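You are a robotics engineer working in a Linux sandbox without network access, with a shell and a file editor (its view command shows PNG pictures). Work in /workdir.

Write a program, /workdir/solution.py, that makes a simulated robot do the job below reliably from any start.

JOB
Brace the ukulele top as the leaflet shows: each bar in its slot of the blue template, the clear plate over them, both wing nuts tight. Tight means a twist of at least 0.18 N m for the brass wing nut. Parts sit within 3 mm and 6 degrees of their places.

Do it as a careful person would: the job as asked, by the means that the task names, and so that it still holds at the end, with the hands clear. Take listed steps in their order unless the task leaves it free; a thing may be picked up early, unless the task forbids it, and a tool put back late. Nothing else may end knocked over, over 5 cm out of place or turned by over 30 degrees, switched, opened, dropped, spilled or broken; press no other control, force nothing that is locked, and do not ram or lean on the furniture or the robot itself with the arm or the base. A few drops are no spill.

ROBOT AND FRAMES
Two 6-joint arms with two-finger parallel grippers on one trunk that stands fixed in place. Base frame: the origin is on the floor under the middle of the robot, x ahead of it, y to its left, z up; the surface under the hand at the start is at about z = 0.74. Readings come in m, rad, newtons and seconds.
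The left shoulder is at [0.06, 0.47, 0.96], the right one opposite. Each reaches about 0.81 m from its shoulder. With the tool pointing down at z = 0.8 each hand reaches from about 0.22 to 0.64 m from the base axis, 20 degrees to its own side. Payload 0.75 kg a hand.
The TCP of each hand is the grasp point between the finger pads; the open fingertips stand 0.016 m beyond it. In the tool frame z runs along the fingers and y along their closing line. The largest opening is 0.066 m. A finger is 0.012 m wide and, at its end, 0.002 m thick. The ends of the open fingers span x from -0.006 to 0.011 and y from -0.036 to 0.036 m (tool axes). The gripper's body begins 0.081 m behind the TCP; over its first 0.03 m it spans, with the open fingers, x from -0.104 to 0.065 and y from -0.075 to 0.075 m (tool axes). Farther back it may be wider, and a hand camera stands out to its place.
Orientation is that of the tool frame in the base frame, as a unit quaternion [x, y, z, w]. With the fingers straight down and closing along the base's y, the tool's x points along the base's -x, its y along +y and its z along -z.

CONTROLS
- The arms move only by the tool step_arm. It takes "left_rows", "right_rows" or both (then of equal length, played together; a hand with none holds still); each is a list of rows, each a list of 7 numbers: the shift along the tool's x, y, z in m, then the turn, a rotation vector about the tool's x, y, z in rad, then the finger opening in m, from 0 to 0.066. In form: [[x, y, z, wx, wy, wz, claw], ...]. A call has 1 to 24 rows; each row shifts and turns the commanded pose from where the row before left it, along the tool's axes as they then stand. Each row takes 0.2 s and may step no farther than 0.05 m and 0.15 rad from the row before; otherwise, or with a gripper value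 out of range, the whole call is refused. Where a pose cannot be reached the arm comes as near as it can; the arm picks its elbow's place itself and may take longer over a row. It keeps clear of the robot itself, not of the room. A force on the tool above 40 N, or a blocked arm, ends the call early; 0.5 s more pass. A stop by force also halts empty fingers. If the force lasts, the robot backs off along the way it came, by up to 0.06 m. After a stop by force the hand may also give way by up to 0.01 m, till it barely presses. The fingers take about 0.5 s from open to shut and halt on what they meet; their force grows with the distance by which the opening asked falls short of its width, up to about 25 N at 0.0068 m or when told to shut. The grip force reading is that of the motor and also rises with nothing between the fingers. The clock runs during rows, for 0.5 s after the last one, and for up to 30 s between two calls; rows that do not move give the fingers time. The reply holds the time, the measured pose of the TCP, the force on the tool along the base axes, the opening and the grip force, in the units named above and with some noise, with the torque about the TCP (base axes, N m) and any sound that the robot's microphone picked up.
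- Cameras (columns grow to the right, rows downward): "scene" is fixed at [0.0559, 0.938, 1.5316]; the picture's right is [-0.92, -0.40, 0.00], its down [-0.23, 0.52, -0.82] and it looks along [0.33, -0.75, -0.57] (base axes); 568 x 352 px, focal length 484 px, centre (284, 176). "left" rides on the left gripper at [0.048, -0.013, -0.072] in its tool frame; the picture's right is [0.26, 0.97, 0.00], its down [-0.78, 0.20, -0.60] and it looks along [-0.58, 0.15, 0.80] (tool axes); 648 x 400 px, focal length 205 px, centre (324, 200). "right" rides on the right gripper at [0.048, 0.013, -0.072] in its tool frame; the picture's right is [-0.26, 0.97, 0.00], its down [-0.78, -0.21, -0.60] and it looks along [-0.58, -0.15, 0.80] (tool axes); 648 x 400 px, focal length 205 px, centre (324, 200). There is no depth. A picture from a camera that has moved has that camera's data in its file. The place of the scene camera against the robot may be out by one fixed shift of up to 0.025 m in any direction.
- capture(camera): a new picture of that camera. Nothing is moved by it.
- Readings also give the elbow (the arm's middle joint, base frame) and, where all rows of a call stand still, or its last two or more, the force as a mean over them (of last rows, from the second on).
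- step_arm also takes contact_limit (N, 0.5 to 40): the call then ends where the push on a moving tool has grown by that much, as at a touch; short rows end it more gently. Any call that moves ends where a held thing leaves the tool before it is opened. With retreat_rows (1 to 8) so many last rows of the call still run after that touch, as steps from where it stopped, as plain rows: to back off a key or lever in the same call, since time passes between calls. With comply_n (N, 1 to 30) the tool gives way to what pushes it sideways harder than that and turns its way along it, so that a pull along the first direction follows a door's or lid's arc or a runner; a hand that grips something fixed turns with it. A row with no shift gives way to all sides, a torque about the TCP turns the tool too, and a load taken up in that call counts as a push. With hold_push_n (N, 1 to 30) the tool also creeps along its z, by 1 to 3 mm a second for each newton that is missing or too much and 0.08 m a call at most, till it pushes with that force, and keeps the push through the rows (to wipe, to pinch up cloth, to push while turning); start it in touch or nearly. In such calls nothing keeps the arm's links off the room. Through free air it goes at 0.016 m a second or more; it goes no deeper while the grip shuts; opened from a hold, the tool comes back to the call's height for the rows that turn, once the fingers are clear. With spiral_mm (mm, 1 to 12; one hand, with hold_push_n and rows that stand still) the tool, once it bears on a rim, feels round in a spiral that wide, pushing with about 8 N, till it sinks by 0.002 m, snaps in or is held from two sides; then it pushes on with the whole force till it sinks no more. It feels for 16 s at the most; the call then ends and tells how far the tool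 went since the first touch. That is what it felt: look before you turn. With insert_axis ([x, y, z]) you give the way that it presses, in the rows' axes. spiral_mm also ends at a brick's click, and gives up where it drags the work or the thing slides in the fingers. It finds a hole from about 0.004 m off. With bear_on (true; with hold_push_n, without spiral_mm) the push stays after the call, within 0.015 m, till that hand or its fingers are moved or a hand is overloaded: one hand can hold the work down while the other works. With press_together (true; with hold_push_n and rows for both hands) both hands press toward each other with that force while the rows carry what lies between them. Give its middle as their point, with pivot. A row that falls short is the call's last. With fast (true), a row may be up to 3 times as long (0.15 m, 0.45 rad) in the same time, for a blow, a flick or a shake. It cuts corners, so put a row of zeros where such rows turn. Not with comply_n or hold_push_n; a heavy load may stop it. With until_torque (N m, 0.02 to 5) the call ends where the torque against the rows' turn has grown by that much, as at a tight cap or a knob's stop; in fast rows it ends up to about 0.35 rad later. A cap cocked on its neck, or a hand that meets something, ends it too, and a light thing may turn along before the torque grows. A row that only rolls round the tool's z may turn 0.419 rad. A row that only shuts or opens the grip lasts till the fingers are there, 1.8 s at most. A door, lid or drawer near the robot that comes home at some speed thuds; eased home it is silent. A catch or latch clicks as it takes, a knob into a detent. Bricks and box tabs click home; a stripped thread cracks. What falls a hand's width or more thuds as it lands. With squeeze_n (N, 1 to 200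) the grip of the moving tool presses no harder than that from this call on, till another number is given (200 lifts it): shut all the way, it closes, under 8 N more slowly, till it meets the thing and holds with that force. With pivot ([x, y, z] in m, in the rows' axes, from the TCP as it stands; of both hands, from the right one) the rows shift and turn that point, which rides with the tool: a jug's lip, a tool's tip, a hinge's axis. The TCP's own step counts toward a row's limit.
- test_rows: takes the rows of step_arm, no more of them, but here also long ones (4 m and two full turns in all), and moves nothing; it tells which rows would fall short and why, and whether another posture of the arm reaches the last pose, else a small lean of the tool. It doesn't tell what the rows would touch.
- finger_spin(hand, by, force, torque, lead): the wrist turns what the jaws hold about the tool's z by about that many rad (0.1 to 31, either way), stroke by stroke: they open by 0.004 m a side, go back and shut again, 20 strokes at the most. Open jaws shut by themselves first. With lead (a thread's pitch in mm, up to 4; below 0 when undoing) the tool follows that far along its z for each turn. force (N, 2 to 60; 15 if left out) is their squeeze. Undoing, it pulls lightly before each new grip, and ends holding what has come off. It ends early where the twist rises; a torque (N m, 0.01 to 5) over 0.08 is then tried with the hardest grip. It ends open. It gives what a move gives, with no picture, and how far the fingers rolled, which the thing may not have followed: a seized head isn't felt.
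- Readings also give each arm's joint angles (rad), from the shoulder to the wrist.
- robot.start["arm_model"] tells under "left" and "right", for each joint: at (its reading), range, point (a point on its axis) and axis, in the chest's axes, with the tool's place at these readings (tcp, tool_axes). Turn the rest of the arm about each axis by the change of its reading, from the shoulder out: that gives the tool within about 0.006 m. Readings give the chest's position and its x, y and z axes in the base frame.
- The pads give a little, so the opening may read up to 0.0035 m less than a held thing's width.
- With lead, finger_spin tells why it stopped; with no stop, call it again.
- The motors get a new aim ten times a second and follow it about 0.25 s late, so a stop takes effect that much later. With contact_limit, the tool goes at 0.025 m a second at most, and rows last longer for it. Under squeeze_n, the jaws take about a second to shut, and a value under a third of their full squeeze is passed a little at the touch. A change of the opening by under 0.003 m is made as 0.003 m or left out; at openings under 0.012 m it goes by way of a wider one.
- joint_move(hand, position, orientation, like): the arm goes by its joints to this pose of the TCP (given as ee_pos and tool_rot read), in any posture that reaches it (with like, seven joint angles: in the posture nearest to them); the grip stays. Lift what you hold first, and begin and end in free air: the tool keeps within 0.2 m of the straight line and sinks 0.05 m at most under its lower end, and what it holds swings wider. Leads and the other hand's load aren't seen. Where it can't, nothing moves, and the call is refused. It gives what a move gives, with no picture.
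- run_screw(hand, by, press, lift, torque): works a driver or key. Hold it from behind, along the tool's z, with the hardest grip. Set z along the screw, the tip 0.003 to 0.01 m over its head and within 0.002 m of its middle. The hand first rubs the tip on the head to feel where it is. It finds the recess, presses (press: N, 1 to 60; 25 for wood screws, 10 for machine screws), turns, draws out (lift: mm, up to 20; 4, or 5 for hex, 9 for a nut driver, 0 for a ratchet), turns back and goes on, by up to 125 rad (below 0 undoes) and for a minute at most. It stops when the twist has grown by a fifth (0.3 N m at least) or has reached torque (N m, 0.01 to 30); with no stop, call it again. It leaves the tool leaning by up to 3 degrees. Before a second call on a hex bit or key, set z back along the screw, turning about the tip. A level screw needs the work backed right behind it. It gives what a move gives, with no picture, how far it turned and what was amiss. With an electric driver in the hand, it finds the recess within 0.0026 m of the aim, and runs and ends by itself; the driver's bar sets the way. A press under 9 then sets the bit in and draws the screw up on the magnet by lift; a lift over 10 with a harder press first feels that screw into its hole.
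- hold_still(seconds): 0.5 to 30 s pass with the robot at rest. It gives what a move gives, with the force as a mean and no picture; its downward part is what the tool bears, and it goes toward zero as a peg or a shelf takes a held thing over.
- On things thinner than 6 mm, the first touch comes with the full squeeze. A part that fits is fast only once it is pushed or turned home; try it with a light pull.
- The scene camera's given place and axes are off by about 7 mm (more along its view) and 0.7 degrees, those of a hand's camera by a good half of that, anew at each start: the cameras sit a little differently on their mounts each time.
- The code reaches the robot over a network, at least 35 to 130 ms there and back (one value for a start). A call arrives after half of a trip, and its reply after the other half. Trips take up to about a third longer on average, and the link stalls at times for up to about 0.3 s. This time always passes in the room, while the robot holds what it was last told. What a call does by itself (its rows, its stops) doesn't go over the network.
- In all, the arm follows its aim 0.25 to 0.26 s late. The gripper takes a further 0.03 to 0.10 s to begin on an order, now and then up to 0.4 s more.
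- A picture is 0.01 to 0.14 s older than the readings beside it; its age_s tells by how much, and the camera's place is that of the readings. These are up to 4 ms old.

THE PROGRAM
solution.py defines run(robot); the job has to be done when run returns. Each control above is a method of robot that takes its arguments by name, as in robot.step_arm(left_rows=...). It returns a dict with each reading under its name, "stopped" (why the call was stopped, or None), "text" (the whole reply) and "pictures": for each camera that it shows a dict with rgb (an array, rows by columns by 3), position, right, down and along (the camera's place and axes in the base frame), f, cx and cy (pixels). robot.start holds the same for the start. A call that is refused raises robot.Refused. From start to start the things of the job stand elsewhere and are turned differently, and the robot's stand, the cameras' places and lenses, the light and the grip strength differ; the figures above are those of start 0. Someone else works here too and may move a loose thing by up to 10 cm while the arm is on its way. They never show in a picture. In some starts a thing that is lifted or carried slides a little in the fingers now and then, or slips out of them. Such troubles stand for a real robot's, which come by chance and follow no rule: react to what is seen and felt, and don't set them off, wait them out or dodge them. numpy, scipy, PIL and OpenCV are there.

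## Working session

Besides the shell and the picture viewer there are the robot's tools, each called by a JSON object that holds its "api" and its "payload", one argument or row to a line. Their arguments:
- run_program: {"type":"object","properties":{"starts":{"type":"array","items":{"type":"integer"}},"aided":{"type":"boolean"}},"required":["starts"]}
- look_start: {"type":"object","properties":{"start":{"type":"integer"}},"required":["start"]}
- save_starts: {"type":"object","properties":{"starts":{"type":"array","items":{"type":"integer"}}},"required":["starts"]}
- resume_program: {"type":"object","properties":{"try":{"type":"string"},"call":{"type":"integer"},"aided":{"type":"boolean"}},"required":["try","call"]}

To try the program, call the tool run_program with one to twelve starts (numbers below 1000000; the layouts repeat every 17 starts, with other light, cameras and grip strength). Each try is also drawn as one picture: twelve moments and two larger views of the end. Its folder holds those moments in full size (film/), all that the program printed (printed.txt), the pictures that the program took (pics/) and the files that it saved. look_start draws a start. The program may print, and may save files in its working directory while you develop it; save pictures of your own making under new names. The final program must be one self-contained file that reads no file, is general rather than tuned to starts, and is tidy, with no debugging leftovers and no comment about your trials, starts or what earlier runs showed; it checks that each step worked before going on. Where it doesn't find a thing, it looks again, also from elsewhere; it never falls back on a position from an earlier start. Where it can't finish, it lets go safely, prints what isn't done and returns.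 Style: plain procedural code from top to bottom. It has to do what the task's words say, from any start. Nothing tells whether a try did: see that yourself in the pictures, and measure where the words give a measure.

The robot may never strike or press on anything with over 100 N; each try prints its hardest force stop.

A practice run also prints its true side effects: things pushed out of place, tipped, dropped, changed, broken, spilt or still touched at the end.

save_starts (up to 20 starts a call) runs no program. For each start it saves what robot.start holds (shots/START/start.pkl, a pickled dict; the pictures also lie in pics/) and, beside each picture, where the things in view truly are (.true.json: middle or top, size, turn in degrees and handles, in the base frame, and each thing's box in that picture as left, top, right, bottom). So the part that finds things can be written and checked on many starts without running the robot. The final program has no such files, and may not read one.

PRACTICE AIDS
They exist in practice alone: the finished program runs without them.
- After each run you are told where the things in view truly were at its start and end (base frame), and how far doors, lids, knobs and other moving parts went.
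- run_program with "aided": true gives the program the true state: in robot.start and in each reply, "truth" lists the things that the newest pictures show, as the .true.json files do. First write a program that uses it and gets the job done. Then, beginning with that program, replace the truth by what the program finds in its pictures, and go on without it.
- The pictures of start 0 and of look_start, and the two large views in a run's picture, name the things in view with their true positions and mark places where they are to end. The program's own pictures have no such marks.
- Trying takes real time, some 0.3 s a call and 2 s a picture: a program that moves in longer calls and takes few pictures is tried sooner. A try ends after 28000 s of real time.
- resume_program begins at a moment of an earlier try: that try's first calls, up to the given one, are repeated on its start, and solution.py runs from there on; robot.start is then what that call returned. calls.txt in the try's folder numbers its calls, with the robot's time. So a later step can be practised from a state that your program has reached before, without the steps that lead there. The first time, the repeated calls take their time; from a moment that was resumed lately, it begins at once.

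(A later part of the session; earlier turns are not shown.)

```bash
cd /workdir && cat src/12_parts.py src/15_room.py dev/hook.py dev/full.py
```

```text
# ---------------------------------------------------------------- shapes

def block(xs, ys, zs):
    """Corners of a box whose extents are given in mm."""
    return np.array([[x, y, z] for z in zs for y in ys for x in xs]) * MM


def frustum(near, far):
    """Corners of the solid between two rectangles, each (xs, ys, z) in mm."""
    return np.vstack([block(xs, ys, [z]) for xs, ys, z in (near, far)])


def prism(profile, width):
    return np.array([[x, y, z] for x, z in profile for y in (-width / 2, width / 2)]) * MM


def cylinder(radius, zs):
    a = np.arange(0, 360, 15) * DEG
    return np.vstack([np.c_[radius * np.cos(a), radius * np.sin(a), z + 0 * a] for z in zs]) * MM


def rounded_block(half, radius):
    """Corners of a box of these half sizes in mm whose edges are rounded."""
    bulge = radius * unit(np.array([[1, 0, 0], [0, 1, 0], [0, 0, 1], [1, 1, 0], [1, 0, 1], [0, 1, 1], [1, 1, 1]]))
    return (block(*[(-1, 1)] * 3)[:, None] * (np.array(half) - radius + bulge)).reshape(-1, 3)


def bar_shape(length, width):
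    half = [(length / 2, -6.5), (length / 2, 0.5), (length / 2 - 12, 6.5)]
    return [prism(half + [(-x, z) for x, z in half], width)]


# Each part has its origin in its middle, x along its length and z up.
NUT_WING = np.array([(5.4, -7.8), (11.2, -6.1), (17, 2.5), (15, 8.5), (10, 7.1), (4.7, -0.3)])
NUT_HUB = -4 * MM * UP
SHAPES = {"long cross bar": bar_shape(108, 9), "short cross bar": bar_shape(84, 9),
          "long brace": bar_shape(88, 7), "short brace": bar_shape(42, 7),
          "wing nut": [cylinder(7.5, (-8.5, 0.5)), prism(NUT_WING, 3.2), prism(NUT_WING * [-1, 1], 3.2)],
          "plate": [rounded_block((85, 10, 9), 2.7)]}              # seen by its wooden handle
PLATE_SHEET = block((-160, 160), (-42, 42), (-17, -9))
HALF = {kind: np.vstack(parts).max(0) for kind, parts in SHAPES.items()}

# A finger, with y counted outward from its pad, and the rest of the gripper, in the tool frame.
TIP = np.array([3.4, 0, 16]) * MM
FINGER_END = frustum(((-1.55, 8.3), (0, 1.6), 16), ((-14.2, 15.6), (3.4, 17.3), -20))
FINGER_ROOT = [frustum(((-14.2, 15.6), (3.4, 17.3), -20), ((-22, 30), (6, 23), -49)),
               frustum(((-22, 30), (6, 23), -49), ((-26, 27), (7, 25), -66))]
FINGER = [frustum(((-1.6, 8.3), (0, 1.8), 16), ((-21, 23), (5.5, 26), -40)),
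          frustum(((-21, 23), (5.5, 26), -40), ((-24, 31), (6, 26), -52)),
          frustum(((-24, 31), (6, 26), -52), ((-26, 24), (7, 27), -68))]
GRIPPER = [block((-26, 30), (-64, 64), (-81, -102)), block((-104, -45), (-28, 28), (-91, -135)),
           block((34, 65), (-25, 25), (-72, -95)), block((-32, 32), (-32, 32), (-102, -230))]


def both_fingers(parts, gap):
    return [(part + [0, gap / 2, 0]) * [1, side, 1] for side in (-1, 1) for part in parts]


def fill(corners, spacing):
    """A grid of points throughout a solid of eight corners."""
    solid = corners.reshape(2, 2, 2, 3)
    for axis in range(3):
        near, far = solid.take([0], axis), solid.take([1], axis)
        count = int(norm(far - near).max() / spacing) + 2
        solid = np.concatenate([near + (far - near) * share for share in np.linspace(0, 1, count)], axis)
    return solid.reshape(-1, 3)


FINGER_POINTS = np.vstack([fill(part, 11 * MM) for part in FINGER])
GRIPPER_POINTS = np.vstack([fill(part, 17 * MM) for part in GRIPPER])


# ---------------------------------------------------------------- room to move

BOARD_TOP, BASE_TOP, TEMPLATE_TOP, STUD_TOP = 7 * MM, 27 * MM, 34 * MM, 67 * MM
STUD_Y = 0.146
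HERE = (np.zeros(3), np.eye(3))


def solid(corners, pose=HERE, round_=False):
    """An obstacle: the box, or upright cylinder, that holds these points of a posed body."""
    low, high = corners.min(0), corners.max(0)
    return carry(pose, (low + high) / 2), pose[1], (high - low) / 2, round_


def supports():
    """The flat tops that a part may lie on: bench, board, the jig's base, its template, the plate."""
    found = [solid(block((-137, 900), (-900, 900), (-200, 0))), solid(block((-110, 230), (-240, 300), (-50, 7)))]
    found += [solid(block(*extent), JOB["place"]) for extent in (
        ((-100, 100), (-162, 162), (0, 27)), ((-65, 65), (-125, 124), (0, 34)), ((-87, 87), (12, 100), (0, 34)))]
    return found + [solid(PLATE_SHEET, thing["pose"]) for thing in JOB["things"] if thing["kind"] == "plate" and not thing["hand"]]


def ground(points):
    """The height of what lies under these points."""
    height = np.zeros(points.shape[:-1])
    for middle, axes, half, _ in supports():
        inside = np.all(abs((points - middle) * [1, 1, 0] @ axes)[..., :2] < half[:2], -1)
        height = np.maximum(height, inside * (middle[2] + half[2]))
    return height


def clutter(skip=None):
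    """The studs, what stands around the board, and the parts that lie about."""
    found = [solid(cylinder(3, (0, 67)) + [0, y, 0], JOB["place"], True) for y in (-STUD_Y, STUD_Y)]
    found += [solid(block((0, 100), (-180, 243), (0, 290)), (np.array([0.239, 0, 0]), about_y(20 * DEG))),
              solid(block((-100, 170), (-490, -280), (0, 31))), solid(block((170, 300), (-450, -300), (0, 50))),
              solid(block((-400, 600), (470, 900), (0, 115)))]
    for position, sections in JOB["bottles"]:
        found += [solid(cylinder(radius, (0, top)) + position, HERE, True) for radius, top in sections]
    return found + [solid(np.vstack(SHAPES[thing["kind"]]), thing["pose"]) for thing in JOB["things"]
                    if thing is not skip and not thing["hand"]]


def hand_solids(pose, gap):
    return [solid(part, pose) for part in both_fingers(FINGER, gap) + GRIPPER]


def obstacles(hand=None):
    """All that is in a hand's way: with the rest, the other hand and its load."""
    found = supports() + clutter()
    if hand:
        load = load_of(OTHER[hand])
        found += hand_solids(tool(OTHER[hand]), ARM[OTHER[hand]]["gap"])
        found += [solid(np.vstack(SHAPES[load["kind"]]), pose_of(load))] if load else []
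    return found


def pose_of(thing):
    return compose(tool(thing["hand"]), invert(thing["grip"])) if thing["hand"] else thing["pose"]


def distances(points, solids):
    """Distance from each point to the nearest obstacle, below zero inside it."""
    nearest = np.full(len(points), 0.05)
    low, high = points.min(0), points.max(0)
    for middle, axes, half, round_ in solids:
        reach = abs(axes) @ half + 0.05
        if np.all(middle - reach < high) and np.all(middle + reach > low):
            out = abs((points - middle) @ axes)
            out = np.c_[norm(out[:, :2]), out[:, 2]] - half[1:] if round_ else out - half
            nearest = np.minimum(nearest, norm(np.maximum(out, 0)) + np.minimum(out.max(1), 0))
    return nearest


def hand_points(opening, thing=None, grip=None):
    """Points of a gripper and of what it holds, in the tool frame, with the margin that each needs."""
    points = np.vstack(both_fingers([FINGER_POINTS], opening) + [GRIPPER_POINTS])
    margins = 1 * MM + 0.06 * np.minimum(TIP[2] - points[:, 2], 0.1)
    if thing is None:
        return points, margins
    size = HALF[thing["kind"]] / MM
    load = fill(PLATE_SHEET if thing["kind"] == "plate" else block(*np.c_[-size, size]), 14 * MM)
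    return np.vstack([points, carry(invert(grip), load)]), np.r_[margins, np.zeros(len(load))]


def clearance(pose, cloud, solids):
    return float((distances(carry(pose, cloud[0]), solids) - cloud[1]).min())


def load_of(hand):
    return next((thing for thing in JOB["things"] if thing["hand"] == hand), None)


def cloud_of(hand, opening=None):
    thing = load_of(hand)
    gap = ARM[hand]["gap"] if opening is None else max(opening, ARM[hand]["gap"])
    return hand_points(gap, thing, thing and thing["grip"])


def joint_path(corners, speed):
    path, limits = [], speed * np.array([0.075, 0.075, 0.1, 0.12, 0.12, 0.13])
    for a, b in zip(corners, corners[1:]):
        count = int(np.ceil((abs(b - a) / limits).max() - 1e-6))
        path += [a + (b - a) * (i + 1) / count for i in range(count)]
    return path or [corners[-1]]


def travel(hand, pose, opening=None):
    """Take the hand to a pose by the lowest way that keeps clear of everything."""
    start, goal = ARM[hand]["goal"], joints_for(hand, pose)
    ends, cloud, solids = (aim_of(hand), pose), cloud_of(hand, opening), obstacles(hand)
    room = [clearance(end, cloud, solids) for end in ends]
    base = carry(invert(JOB["jig"]), shoulder(hand))
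    best = (-1.0, None)
    for height, retreat in [(0, 0), (0.09, 0), (0.13, 0), (0.17, 0), (0.15, 0.05), (0.2, 0.1), (0.26, 0.12)]:
        vias = [shifted(end, max(height - end[0][2], 0) * UP + retreat * unit((base - end[0]) * [1, 1, 0])) for end in ends]
        corners = [start] + [np.clip(joints_for(hand, via), JOINT_LOW, JOINT_HIGH) for via in vias] + [goal]
        spare = 0.0
        for q in joint_path(corners, 0.5):
            at = tool_at(hand, q)
            need = min([0.018] + [r - 2 * MM + 0.15 * norm(difference(at, end) * [1, 1, 1, 0.1, 0.1, 0.1]) for r, end in zip(room, ends)])
            spare = min(spare, clearance(at, cloud, solids) - need)
        if spare > best[0]:
            best = spare, corners
        if spare == 0:
            break
    load = load_of(hand)
    follow(hand, joint_path(best[1], 0.4 if load and load["kind"] == "plate" else 1.0), opening, rest=1)


def rest_pose(hand):
    """Where a hand waits, in the base frame."""
    return np.array([0.27, 0.44 * SIDE[hand], 1.0]), DOWN


def park(hand):
    """Take the hand out of the other's way."""
    pose = compose(invert(JOB["jig"]), rest_pose(hand))
    if norm(tool(hand)[0] - pose[0]) > 0.04:
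        travel(hand, pose)




# ---- dev hooks
import pickle, time, traceback, base64, zlib
DEV = {"views": [], "calls": [], "log": open("log.txt", "w"), "truth": None, "clock": 0, "seen": {}, "marks": {}, "base": 0}
np.set_printoptions(linewidth=200, suppress=True, precision=2)
def log(*a):
    print(f"[{DEV['base'] + len(DEV['calls'])} {DEV['clock']:.0f}s]", *[round(float(x), 3) if isinstance(x, float) else x for x in a], file=DEV["log"], flush=True)
def mark(name=""):
    n = DEV["base"] + len(DEV["calls"])
    DEV["marks"][n] = pickle.dumps((n, ARM, {k: v for k, v in JOB.items() if k != "robot"}, DEV.get("origin"), DEV["seen"]))
    log("MARK", name)
def resumed(robot):
    if not STATE: return False
    n, a, j, DEV["origin"], DEV["seen"] = pickle.loads(zlib.decompress(base64.b64decode(STATE)))
    ARM.update(a); JOB.update(j); JOB["robot"] = robot; DEV["base"] = n
    return True
def truths(t):
    for x in t or []:
        if "size" in x and x["name"] == "bracing jig" and DEV.get("origin") is None: DEV["origin"] = np.array([*x["centre"][:2], 0.74])
    return [x for x in t or [] if "size" in x]
def true_near(kind, p):
    name = {"wing nut": "brass wing nut", "plate": "clear clamping plate"}.get(kind, kind)
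    c = [(np.array(x["centre"]) - DEV["origin"], x["yaw"], x["tilt"]) for x in DEV["truth"] or [] if x["name"] == name]
    if not c: return None
    c = min(c, key=lambda x: norm(x[0] - p))
    return f"({c[0][0]*1000:.0f},{c[0][1]*1000:.0f},{c[0][2]*1000:.0f} y{c[1]:.0f} T{c[2]})"
def show(pose):
    a = pose[1]
    return f"({pose[0][0]*1000:.1f},{pose[0][1]*1000:.1f},{pose[0][2]*1000:.1f} y{np.degrees(np.arctan2(a[1,0],a[0,0])):.1f} p{np.degrees(np.arcsin(a[2,0])):.1f} r{np.degrees(np.arctan2(a[2,1],a[2,2])):.1f})"
class Rec:
    def __init__(s, r): s.r = r; s.start = r.start; s.Refused = r.Refused; DEV["truth"] = truths(r.start.get("truth"))
    def __getattr__(s, n):
        def f(**k):
            try: o = getattr(s.r, n)(**k)
            except s.Refused as e:
                log("REFUSED", n, e); raise
            if o.get("truth") is not None: DEV["truth"] = truths(o["truth"])
            DEV["clock"] = o.get("clock", DEV["clock"])
            d = dict(o)
            if d.get("pictures"): d["pictures"] = {c: {**p, "rgb": cv2.imencode(".png", p["rgb"])[1]} for c, p in d["pictures"].items()}
            DEV["calls"].append((n, k, d))
            if o.get("stopped"): log("STOPPED", n, o["stopped"])
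            extra = [l for l in o.get("text", "").split("\n") if not l.startswith(("clock", "left_", "right_", "chest", "left joints", "right joints"))]
            if extra and n != "capture": log("TEXT", n, " | ".join(extra)[:500])
            return o
        return f
_look = look
def look(hand):
    v = _look(hand)
    DEV["views"].append({**{a: b for a, b in v.items() if a in ("hand", "f", "q", "centre", "gap", "camera")}, "call": len(DEV["calls"]) - 1, "n": DEV["base"] + len(DEV["calls"]), "tag": DEV.get("tag"),
                         "tools": {h: tool(h) for h in HANDS}, "gaps": {h: ARM[h]["gap"] for h in HANDS}, "mount": camera_mount(hand), "truth": DEV["truth"],
                         "things": [dict(t) for t in JOB["things"]], "place": JOB["place"], "filled": list(JOB["filled"])})
    return v
_run = run
def run(robot):
    t = time.time()
    try: _run(Rec(robot))
    except Exception:
        log(traceback.format_exc()); print(traceback.format_exc()[-400:])
    mark("end")
    log("real time", time.time() - t, "cpu", time.process_time())
    pickle.dump({"start": robot.start, "calls": DEV["calls"], "views": DEV["views"], "arm": ARM, "job": {k: v for k, v in JOB.items() if k != "robot"}, "marks": DEV["marks"], "origin": DEV.get("origin")}, open("rec.pkl", "wb"))


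def run(robot):
    begin(robot)
    steps = [("ready", get_ready)]
    steps += [(f"slot {number}", seat_bar, number) for number, slot in enumerate(SLOTS)]
    steps += [("check", check_bars), ("plate", lay_plate)]
    steps += [("right nut", fasten_nut, -STUD_Y), ("left nut", fasten_nut, STUD_Y)]
    for step in steps:
        log("STEP", step[0])
        if not persist(*step, tries=4):
            print("FAILED", step[0])
            recover(); let_go()
            if step[0] == "ready": return
    persist("away", let_go, tries=2)
```

```bash
cd /workdir && cat src/20_sight.py src/25_shape.py
```

```text
# ---------------------------------------------------------------- the jig, and seeing it

BASE_SIZE = (0.200, 0.324)
# Slots: kind of bar, middle x and y in mm, direction in degrees, length and width in mm.
SLOTS = [("long cross bar", 0, -92.2, 0, 109.4, 10.2), ("short cross bar", 0, -18.2, 0, 85.4, 10.2),
         ("long brace", 0, 43.3, 90, 89.0, 8.2), ("long brace", 30.9, 42.3, 80, 89.0, 8.2),
         ("long brace", -30.9, 42.3, 100, 89.0, 8.2),
         ("short brace", 27.0, 105.7, -20, 43.3, 8.2), ("short brace", -27.0, 105.7, 20, 43.3, 8.2)]
SOUND_HOLE = (-55.2, 24.8)                  # y and radius in mm
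# Distance of the template's outline from the middle in mm, every 7.5 degrees from -y round to +y.
OUTLINE = [125.4, 125.5, 125.6, 123.5, 116.4, 104.4, 87.9, 72.2, 62.8, 58.3, 57.2, 58.2, 61.5,
           67.2, 75.9, 86.9, 99.1, 109.8, 117.8, 122.3, 124.6, 125.2, 124.8, 124.0, 123.6]


def rectangle_edges(x, y, heading, length, width, spacing):
    """Points along a rectangle, with their outward normals."""
    points, normals = [], []
    for quarter, (half, across) in enumerate([(length / 2, width / 2), (width / 2, length / 2)] * 2):
        axes = about_z(heading + quarter * np.pi / 2)
        span = max(across - 3 * MM, 0.2 * across)
        for t in np.linspace(-span, span, max(2, int(2 * span / spacing) + 1)):
            points.append(np.array([x, y, 0]) + axes @ [half, t, 0])
            normals.append(axes[:, 0])
    return np.array(points), np.array(normals)


def jig_edges():
    """Edge points, normals (out of the blue, or of the base) and owner: a slot's number,
    -1 for the template's other edges, -2 for the base."""
    parts = []
    for number, (_, x, y, heading, length, width) in enumerate(SLOTS):
        points, normals = rectangle_edges(x * MM, y * MM, heading * DEG, length * MM, width * MM, 6 * MM)
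        parts.append((points + TEMPLATE_TOP * UP, -normals, number))
    a = np.arange(0, 360, 12) * DEG
    ray = np.c_[np.cos(a), np.sin(a), 0 * a]
    parts.append((ray * SOUND_HOLE[1] * MM + [0, SOUND_HOLE[0] * MM, TEMPLATE_TOP], -ray, -1))
    radius = CubicSpline(np.linspace(-90, 90, len(OUTLINE)) * DEG, np.array(OUTLINE) * MM, bc_type="clamped")
    a = np.arange(-88.75, 90, 2.5) * DEG
    ray = np.c_[np.cos(a), np.sin(a), 0 * a]
    normals = unit(ray * radius(a)[:, None] - np.cross(UP, ray) * radius(a, 1)[:, None])
    for mirror in ([1, 1, 1], [-1, 1, 1]):
        parts.append((ray * radius(a)[:, None] * mirror + TEMPLATE_TOP * UP, normals * mirror, -1))
    points, normals = rectangle_edges(0, 0, 0, *BASE_SIZE, 8 * MM)
    parts.append((points + BASE_TOP * UP, normals, -2))
    return (np.vstack([p for p, _, _ in parts]), np.vstack([n for _, n, _ in parts]),
            np.concatenate([[owner] * len(p) for p, _, owner in parts]))


JIG_POINTS, JIG_NORMALS, JIG_OWNER = jig_edges()


def project(view, points, camera=None):
    position, axes = camera or view["camera"]
    local = (points - position) @ axes
    return local[..., :2] / np.maximum(local[..., 2:], 1e-4) * view["f"] + view["centre"]


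def rays(view, pixels):
    local = np.concatenate([(pixels - view["centre"]) / view["f"], np.ones(pixels.shape[:-1] + (1,))], -1)
    return local @ view["camera"][1].T


def sample(image, pixels, method=cv2.INTER_LINEAR):
    """The image's values at these pixel positions; zero outside it."""
    flat = np.clip(pixels, -9, 3000).astype(np.float32).reshape(-1, 2)
    padded = np.vstack([flat, np.zeros((-len(flat) % 512 or 512, 2), np.float32)]).reshape(-1, 512, 2)
    values = cv2.remap(image, padded, None, method)
    return values.reshape((-1,) + image.shape[2:])[:len(flat)].reshape(pixels.shape[:-1] + image.shape[2:])


def level_grid(xs, ys, z):
    return np.stack([*np.meshgrid(xs, ys, indexing="ij"), np.full((len(xs), len(ys)), z)], -1)


def picture_normals(view, points, tangents, outward):
    """Where edge points show in the picture, and the edges' outward normals there."""
    pixels = project(view, points)
    along = unit(project(view, points + 1e-4 * tangents) - pixels)
    normals = np.c_[along[:, 1], -along[:, 0]]
    sign = np.sign(((project(view, points + 1e-4 * outward) - pixels) * normals).sum(1))
    return pixels, normals * sign[:, None]


def peak(values, index):
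    """Sub-sample position of each row's peak at the given index."""
    rows, index = np.arange(len(values)), np.clip(index, 1, values.shape[1] - 2)
    before, at, after = values[rows, index - 1], values[rows, index], values[rows, index + 1]
    return index + np.clip(0.5 * (before - after) / np.minimum(before - 2 * at + after, -1e-9), -0.5, 0.5)


def tones(colours):
    """Log red, green and blue, and glare. A tint is a set of weights on these."""
    return np.concatenate([np.log(colours + 12), np.clip((colours[..., 1:2] - 195) / 30, 0, 1)], -1)


def tint_gate(rise):
    """How well an edge suits a body, by how much the tint rises on leaving the body."""
    return np.clip(0.4 + rise / 0.25, 0.2, 1)


def find_edges(view, pixels, normals, tint, span):
    """Look along each normal for a sharp edge across which the tint rises.
    Returns the edges' pixels and their merit, from 0 to 1."""
    steps = np.arange(-span - 3, span + 3.6, 1 / 3)
    spots = pixels[:, None] + normals[:, None] * steps[:, None]
    colours = np.maximum(sample(view["rgb"], spots, cv2.INTER_CUBIC), 0)
    slope = 3 * norm(ndimage.gaussian_filter1d(colours, 2, axis=1, order=1))
    shade = ndimage.uniform_filter1d((tones(colours) * tint[:, None]).sum(2), 5, axis=1)
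    merit = slope / (slope + 0.06 * ndimage.uniform_filter1d(norm(colours), 15, axis=1) + 2.5)
    merit *= tint_gate(np.roll(shade, -9, 1) - np.roll(shade, 6, 1)) * (abs(steps) <= span)
    merit *= (slope >= np.roll(slope, 1, 1)) * (slope > np.roll(slope, -1, 1)) * (sample(view["clear"], spots) > 0.99)
    best = np.argmax(merit * np.exp(-0.35 * (steps / span) ** 2), 1)
    return pixels + normals * (steps[0] + peak(slope, best) / 3)[:, None], merit[np.arange(len(pixels)), best]


def robust_step(jacobian, misses, scale, stiffness, pull, trust=1.0):
    """The step that best removes the misses, with little heed to outliers. A prior of the given
    stiffness draws it toward pull. Returns it with its information matrix."""
    step = np.zeros(jacobian.shape[1])
    for _ in range(5):
        weighted = jacobian * (trust / (scale ** 2 + (misses + jacobian @ step) ** 2))[:, None]
        information = weighted.T @ jacobian
        step = np.linalg.solve(information + stiffness, stiffness @ pull - weighted.T @ misses)
    return step, information


def edge_jacobian(view, points, normals, pivot):
    """How far edge points move along their picture normals when nudged about a pivot."""
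    position, axes = view["camera"]
    local = (points - position) @ axes
    slope = np.c_[normals, -(normals * local[:, :2]).sum(1) / local[:, 2]] * view["f"] / local[:, 2:] @ axes.T
    return np.c_[slope, np.cross(points - pivot, slope)]


def track_jig(view, spans, spread):
    """Refine the view's camera pose on the jig's edges. Returns how many of them agree, what
    share of those in sight that is, and the information matrix."""
    start = view["camera"]
    stiffness = np.diag(1 / np.repeat(spread, 3) ** 2)
    for span in spans:
        position, axes = view["camera"]
        use = ((JIG_POINTS - position) @ axes[:, 2] > 0.02) & ~np.isin(JIG_OWNER, JOB["filled"])
        use &= (JIG_OWNER != -2) | (((position - JIG_POINTS) * JIG_NORMALS).sum(1) < 0)
        use &= sample(view["clear"], project(view, JIG_POINTS)) > 0.99
        if use.sum() < 30:
            view["camera"] = start
            return 0, 0.0, np.zeros((6, 6))
        points, outward = JIG_POINTS[use], JIG_NORMALS[use]
        pixels, normals = picture_normals(view, points, np.cross(UP, outward), outward)
        tint = np.where((JIG_OWNER[use] == -2)[:, None], [-0.9, 0.9, 0, 0], [0.4, 0, -0.4, 0])
        found, strength = find_edges(view, pixels, normals, tint, span)
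        seen = strength > 0.3
        misses = ((pixels - found) * normals).sum(1)[seen]
        jacobian = -edge_jacobian(view, points[seen], normals[seen], position)
        step, information = robust_step(jacobian, misses, max(0.35, span / 5), stiffness, difference(start, view["camera"]))
        view["camera"] = nudged(view["camera"], step)
    agree = int((abs(misses + jacobian @ step) < 0.7).sum())
    return agree, agree / use.sum(), information


def search_jig(view, reach):
    """Find the template within reach of the world's origin, for a roughly known camera pose."""
    cell = 2 * MM
    axis = np.arange(-reach - 0.16, reach + 0.16, cell)
    pixels = project(view, level_grid(axis, axis, TEMPLATE_TOP))
    colours = sample(view["rgb"], pixels)
    warmth = np.log((colours[..., 0] + 12) / (colours[..., 2] + 12))
    valid = (sample(view["clear"], pixels) > 0.99) & (colours.max(2) > 30)
    slopes = [ndimage.gaussian_filter(warmth, 1.2, order=order) for order in ((1, 0), (0, 1))]
    gain = ndimage.binary_erosion(valid, iterations=2) / (np.hypot(*slopes) + 0.03)
    slopes = np.dstack([slope * gain for slope in slopes]).astype(np.float32)
    guesses = []
    for heading in np.arange(-30, 31, 4) * DEG:
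        for scale in (0.95, 1.0, 1.05):
            blue, axes = JIG_OWNER > -2, about_z(heading)
            cells = np.round(scale * JIG_POINTS[blue] @ axes.T / cell).astype(int) + 80
            pattern = np.zeros((161, 161, 2), np.float32)
            pattern[cells[:, 0], cells[:, 1]] = (JIG_NORMALS[blue] @ axes.T)[:, :2]
            match = cv2.matchTemplate(slopes, pattern, cv2.TM_CCORR)
            i, j = np.unravel_index(match.argmax(), match.shape)
            guesses.append((match[i, j], heading, scale, np.array([axis[i + 80], axis[j + 80], TEMPLATE_TOP])))
    start, results = view["camera"], []
    for _, heading, scale, middle in sorted(guesses, key=lambda guess: -guess[0])[:4]:
        back = about_z(-heading)
        view["camera"] = back @ (start[0] - middle) / scale + TEMPLATE_TOP * UP, back @ start[1]
        results.append((*track_jig(view, (8, 6, 6, 4, 4, 3, 2, 2), (0.03, 0.1)), view["camera"]))
    *best, view["camera"] = max(results, key=lambda result: result[0])
    return best


def camera_mount(hand, fit=None):
    return nudged(ARM[hand]["mount"], (ARM[hand]["fit"] if fit is None else fit)[MOUNT])


def camera_at(hand, q, fit=None):
    return compose(tool_at(hand, q, fit), camera_mount(hand, fit))


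def calibrate(hand):
    """Fit the arm's errors to all its sightings of the jig and of its own fingertips."""
    arm = ARM[hand]

    def misses(scaled):
        fit = scaled * PRIOR
        parts = [weight @ difference(camera_at(hand, q, fit), seen) for q, seen, weight in arm["sightings"]]
        parts += [weight @ difference(camera_mount(hand, fit), seen) for seen, weight in arm["tips"]]
        return np.concatenate([scaled] + parts)

    arm["fit"] = least_squares(misses, arm["fit"] / PRIOR, loss="soft_l1", f_scale=2, max_nfev=8, xtol=1e-3).x * PRIOR


def make_view(hand, picture):
    """A hand camera's picture, with the camera's pose as the arm's readings give it."""
    arm = ARM[hand]
    view = {"hand": hand, "rgb": np.asarray(picture["rgb"], np.float32), "f": picture["f"], "q": arm["q"],
            "centre": np.array([picture["cx"], picture["cy"]]) - 0.5, "gap": arm["gap"],
            "camera": camera_at(hand, arm["q"])}
    other = both_fingers(FINGER, ARM[OTHER[hand]]["gap"]) + GRIPPER
    view["clear"] = clear_of_fingers(view) * (1 - mask_of(view, other, tool(OTHER[hand]), 3))
    return view


def look(hand):
    return make_view(hand, JOB["robot"].capture(camera=hand)["pictures"][hand])


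def fix_on_jig(view, reach):
    """The camera's pose in the jig's frame and its information matrix, or None. The jig is
    searched for within reach if its edges are not where they were."""
    trial = {**view, "camera": compose(invert(JOB["place"]), view["camera"])}
    start = trial["camera"]
    agree, share, information = track_jig(trial, (6, 4, 3, 2, 2), (1.5 * MM, 0.25 * DEG))
    if (agree < 50 or share < 0.5) and reach:
        trial["camera"] = start
        agree, share, information = search_jig(trial, reach)
    return (trial["camera"], information) if agree >= 50 and share > 0.35 else None


def sight_jig(view, reach=0.03):
    """Where the jig stands as this hand sees it; None if it doesn't show. The jig lies loose
    on the board, so its known place follows, and the view is tied to that place."""
    fix = fix_on_jig(view, reach)
    if fix is None:
        return None
    jig = compose(view["camera"], invert(fix[0]))
    place = jig[0] * [1, 1, 0], about_z(heading_of(jig))
    moved = compose(place, invert(JOB["place"]))
    for thing in JOB["things"]:
        if thing["done"]:
            thing["pose"] = compose(moved, thing["pose"])
    JOB["place"], view["camera"] = place, compose(place, fix[0])
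    return jig


def outline(view, parts, pose, spacing):
    """Points along the silhouette of a body of convex parts, about spacing pixels apart.
    Returns them with their pixels and their outward normals in the picture."""
    hulls = []
    for part in parts:
        corners = carry(pose, part)
        pixels = project(view, corners)
        order = cv2.convexHull(pixels.astype(np.float32), returnPoints=False)[:, 0]
        sides = np.roll(pixels[order], -1, 0) - pixels[order]
        hulls.append((corners[order], pixels[order], norm(sides), unit(sides[:, ::-1] * [1, -1])))
    found = []
    for number, (corners, _, lengths, normals) in enumerate(hulls):
        ends = np.cumsum(np.minimum(lengths, 400))
        steps = np.arange(spacing / 2, ends[-1], spacing)
        side = np.searchsorted(ends, steps)
        back = (ends[side] - steps) / np.minimum(lengths[side], 400)
        points = np.roll(corners, -1, 0)[side] * (1 - back[:, None]) + corners[side] * back[:, None]
        pixels, free = project(view, points), np.ones(len(side), bool)
        for other, (_, starts, _, walls) in enumerate(hulls):
            if other != number:
                free &= (pixels @ walls.T - (starts * walls).sum(1)).max(1) > 0.5
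        found.append(np.c_[points, pixels, normals[side]][free])
    found = np.vstack(found)
    return found[:, :3], found[:, 3:5], found[:, 5:]


def outline_weights(parts, pose, points):
    """Weights that make each end of a body count as much as its middle."""
    along = (points - pose[0]) @ pose[1][:, 0]
    group = np.digitize(along, np.array([-1, 1]) * abs(max(part[:, 0].max() for part in parts) - 13 * MM))
    return 1 / (np.bincount(group)[group] + 2.0)


def fit_body(views, parts, pose, tint, spans, spread, slack=0.6 * MM, spacing=2.5):
    """Fit a body's silhouette to the edges in some views. spread is how far its pose may be out,
    as a matrix or along each axis; slack how far each camera may be.
    Returns the pose, the share of the outline in sight that agrees, and the information matrix."""
    start, count = pose, len(views)
    stiffness = np.eye(6 + 2 * count)
    stiffness[:6, :6] = np.linalg.inv(spread) if np.ndim(spread) == 2 else np.diag(1 / np.square(spread))
    stiffness[6:, 6:] /= (slack * views[0]["f"] / norm(pose[0] - views[0]["camera"][0]) + 1e-3) ** 2
    shifts = np.zeros(2 * count)
    for span in spans:
        found = [np.zeros((0, 11 + 2 * count))]
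        for number, view in enumerate(views):
            points, pixels, normals = outline(view, parts, pose, spacing)
            pixels = pixels + shifts[2 * number:2 * number + 2]
            use = sample(view["clear"], pixels) > 0.99
            if use.any():
                points, pixels, normals = points[use], pixels[use], normals[use]
                edges, merit = find_edges(view, pixels, normals, np.tile(tint, (len(pixels), 1)), span)
                jacobian = np.c_[edge_jacobian(view, points, normals, pose[0]), np.zeros((len(points), 2 * count))]
                jacobian[:, 6 + 2 * number:8 + 2 * number] = normals
                found.append(np.c_[points, merit, ((pixels - edges) * normals).sum(1), jacobian])
        found = np.vstack(found)
        points, merit, misses, rows = found[:, :3], found[:, 3], found[:, 4], found[:, 5:]
        if (merit > 0.15).sum() < 8:
            return start, 0.0, np.zeros((6, 6))
        trust = np.clip((merit - 0.1) / 0.35, 0, 1)
        step, information = robust_step(rows, misses, max(0.4, span / 5), stiffness, np.r_[difference(start, pose), -shifts], trust)
        weights = outline_weights(parts, pose, points)
        pose, shifts = nudged(pose, step[:6]), shifts + step[6:]
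    return pose, (trust * np.exp(-((misses + rows @ step) / 0.9) ** 2)) @ weights / weights.sum(), information[:6, :6]


def edge_maps(view, tint):
    """The picture's edges, as vectors at twice their angle, and its tint."""
    if "edges" not in view:
        smooth = cv2.GaussianBlur(view["rgb"], (0, 0), 1.0)
        down, right = np.gradient(smooth, axis=(0, 1))
        double = np.dstack([(right ** 2 - down ** 2).sum(2), 2 * (right * down).sum(2)])
        slope = np.sqrt(norm(double))
        view["edges"] = double / (slope * (slope + 0.06 * norm(smooth) + 2.5) + 1e-6)[..., None]
        view["tones"] = tones(smooth)
    return view["edges"], view["tones"] @ np.float32(tint)


def search_body(views, parts, poses, tint, shifts):
    """Try each pose at each shift. Returns (score, pose) for each pose's best shift, best first."""
    maps, results = [edge_maps(view, tint) for view in views], []
    for pose in poses:
        total, seen = 0.0, 1e-9
        for view, (edges, shade) in zip(views, maps):
            points, _, normals = outline(view, parts, pose, 3.5)
            pixels = project(view, points + shifts[:, None])
            clear, weights = sample(view["clear"], pixels), outline_weights(parts, pose, points)
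            double = np.c_[normals[:, 0] ** 2 - normals[:, 1] ** 2, 2 * normals.prod(1)]
            gate = tint_gate(sample(shade, pixels + 3 * normals) - sample(shade, pixels - 2 * normals))
            total = total + ((sample(edges, pixels) * double).sum(2) * gate * clear) @ weights
            seen = seen + (0.8 * clear + 0.2) @ weights
        best = np.argmax(total / seen)
        results.append(((total / seen)[best], shifted(pose, shifts[best])))
    return sorted(results, key=lambda result: -result[0])


def level_shifts(reach, step):
    axis = np.arange(-reach, reach + step / 2, step)
    return level_grid(axis, axis, 0.0).reshape(-1, 3)


def mask_of(view, parts, pose, margin):
    """1 where these convex parts cover the picture, or come within margin pixels of it."""
    mask = np.zeros(view["rgb"].shape[:2], np.uint8)
    for part in parts:
        corners = carry(pose, part)
        if ((corners - view["camera"][0]) @ view["camera"][1][:, 2]).min() > 0:
            pixels = np.clip(project(view, corners), -20000, 20000)
            cv2.fillConvexPoly(mask, cv2.convexHull(np.round(pixels).astype(np.int32)), 1)
    return cv2.dilate(mask, cv2.getStructuringElement(cv2.MORPH_ELLIPSE, (2 * margin + 1,) * 2)).astype(np.float32)


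def clear_of_fingers(view):
    own = {**view, "camera": camera_mount(view["hand"])}
    clear = 1 - mask_of(own, both_fingers([FINGER_END] + FINGER_ROOT, view["gap"]), HERE, 2)
    clear[:3] = clear[-3:] = clear[:, :3] = clear[:, -3:] = 0
    return clear


def find_fingertips(hand, views):
    """Tell from the fingertips' outline where the camera truly sits on the gripper."""
    arm = ARM[hand]
    mount, ends = arm["mount"], both_fingers([FINGER_END], views[0]["gap"])
    view = {**views[0], "rgb": np.max([view["rgb"] for view in views], 0), "camera": mount}
    points, _, normals = outline(view, ends, HERE, 2)
    points, normals = points[points[:, 2] > -0.01], normals[points[:, 2] > -0.01]
    light = np.log(view["rgb"].sum(2) + 40)
    slopes = np.dstack([ndimage.gaussian_filter(light, 1.5, order=order) for order in ((0, 1), (1, 0))])
    slopes /= norm(slopes)[..., None] + 0.06
    axis = np.arange(-13.5, 14, 1.5) * MM
    shifts = np.stack(np.meshgrid(axis, axis, axis), -1).reshape(-1, 3)
    shift = shifts[(sample(slopes, project(view, points + shifts[:, None])) * normals).sum((1, 2)).argmax()]
    view["clear"] = mask_of(view, [points], (shift, np.eye(3)), 6)
    pose, share, information = fit_body([view], [end - mount[0] for end in ends], (mount[0] + shift, np.eye(3)),
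                                           [0.33, 0.33, 0.33, 0], (4, 3, 2, 2), PRIOR[MOUNT], slack=0, spacing=2)
    if share > 0.4:
        seen = compose((mount[0], np.eye(3)), compose(invert(pose), mount))
        spread = 4 * np.linalg.inv(information + np.diag(1 / (9 * PRIOR[MOUNT] ** 2))) + np.diag([0.2 * MM] * 3 + [0] * 3) ** 2
        arm["tips"] = [(seen, np.linalg.cholesky(np.linalg.inv(spread)).T)]
    return share
```

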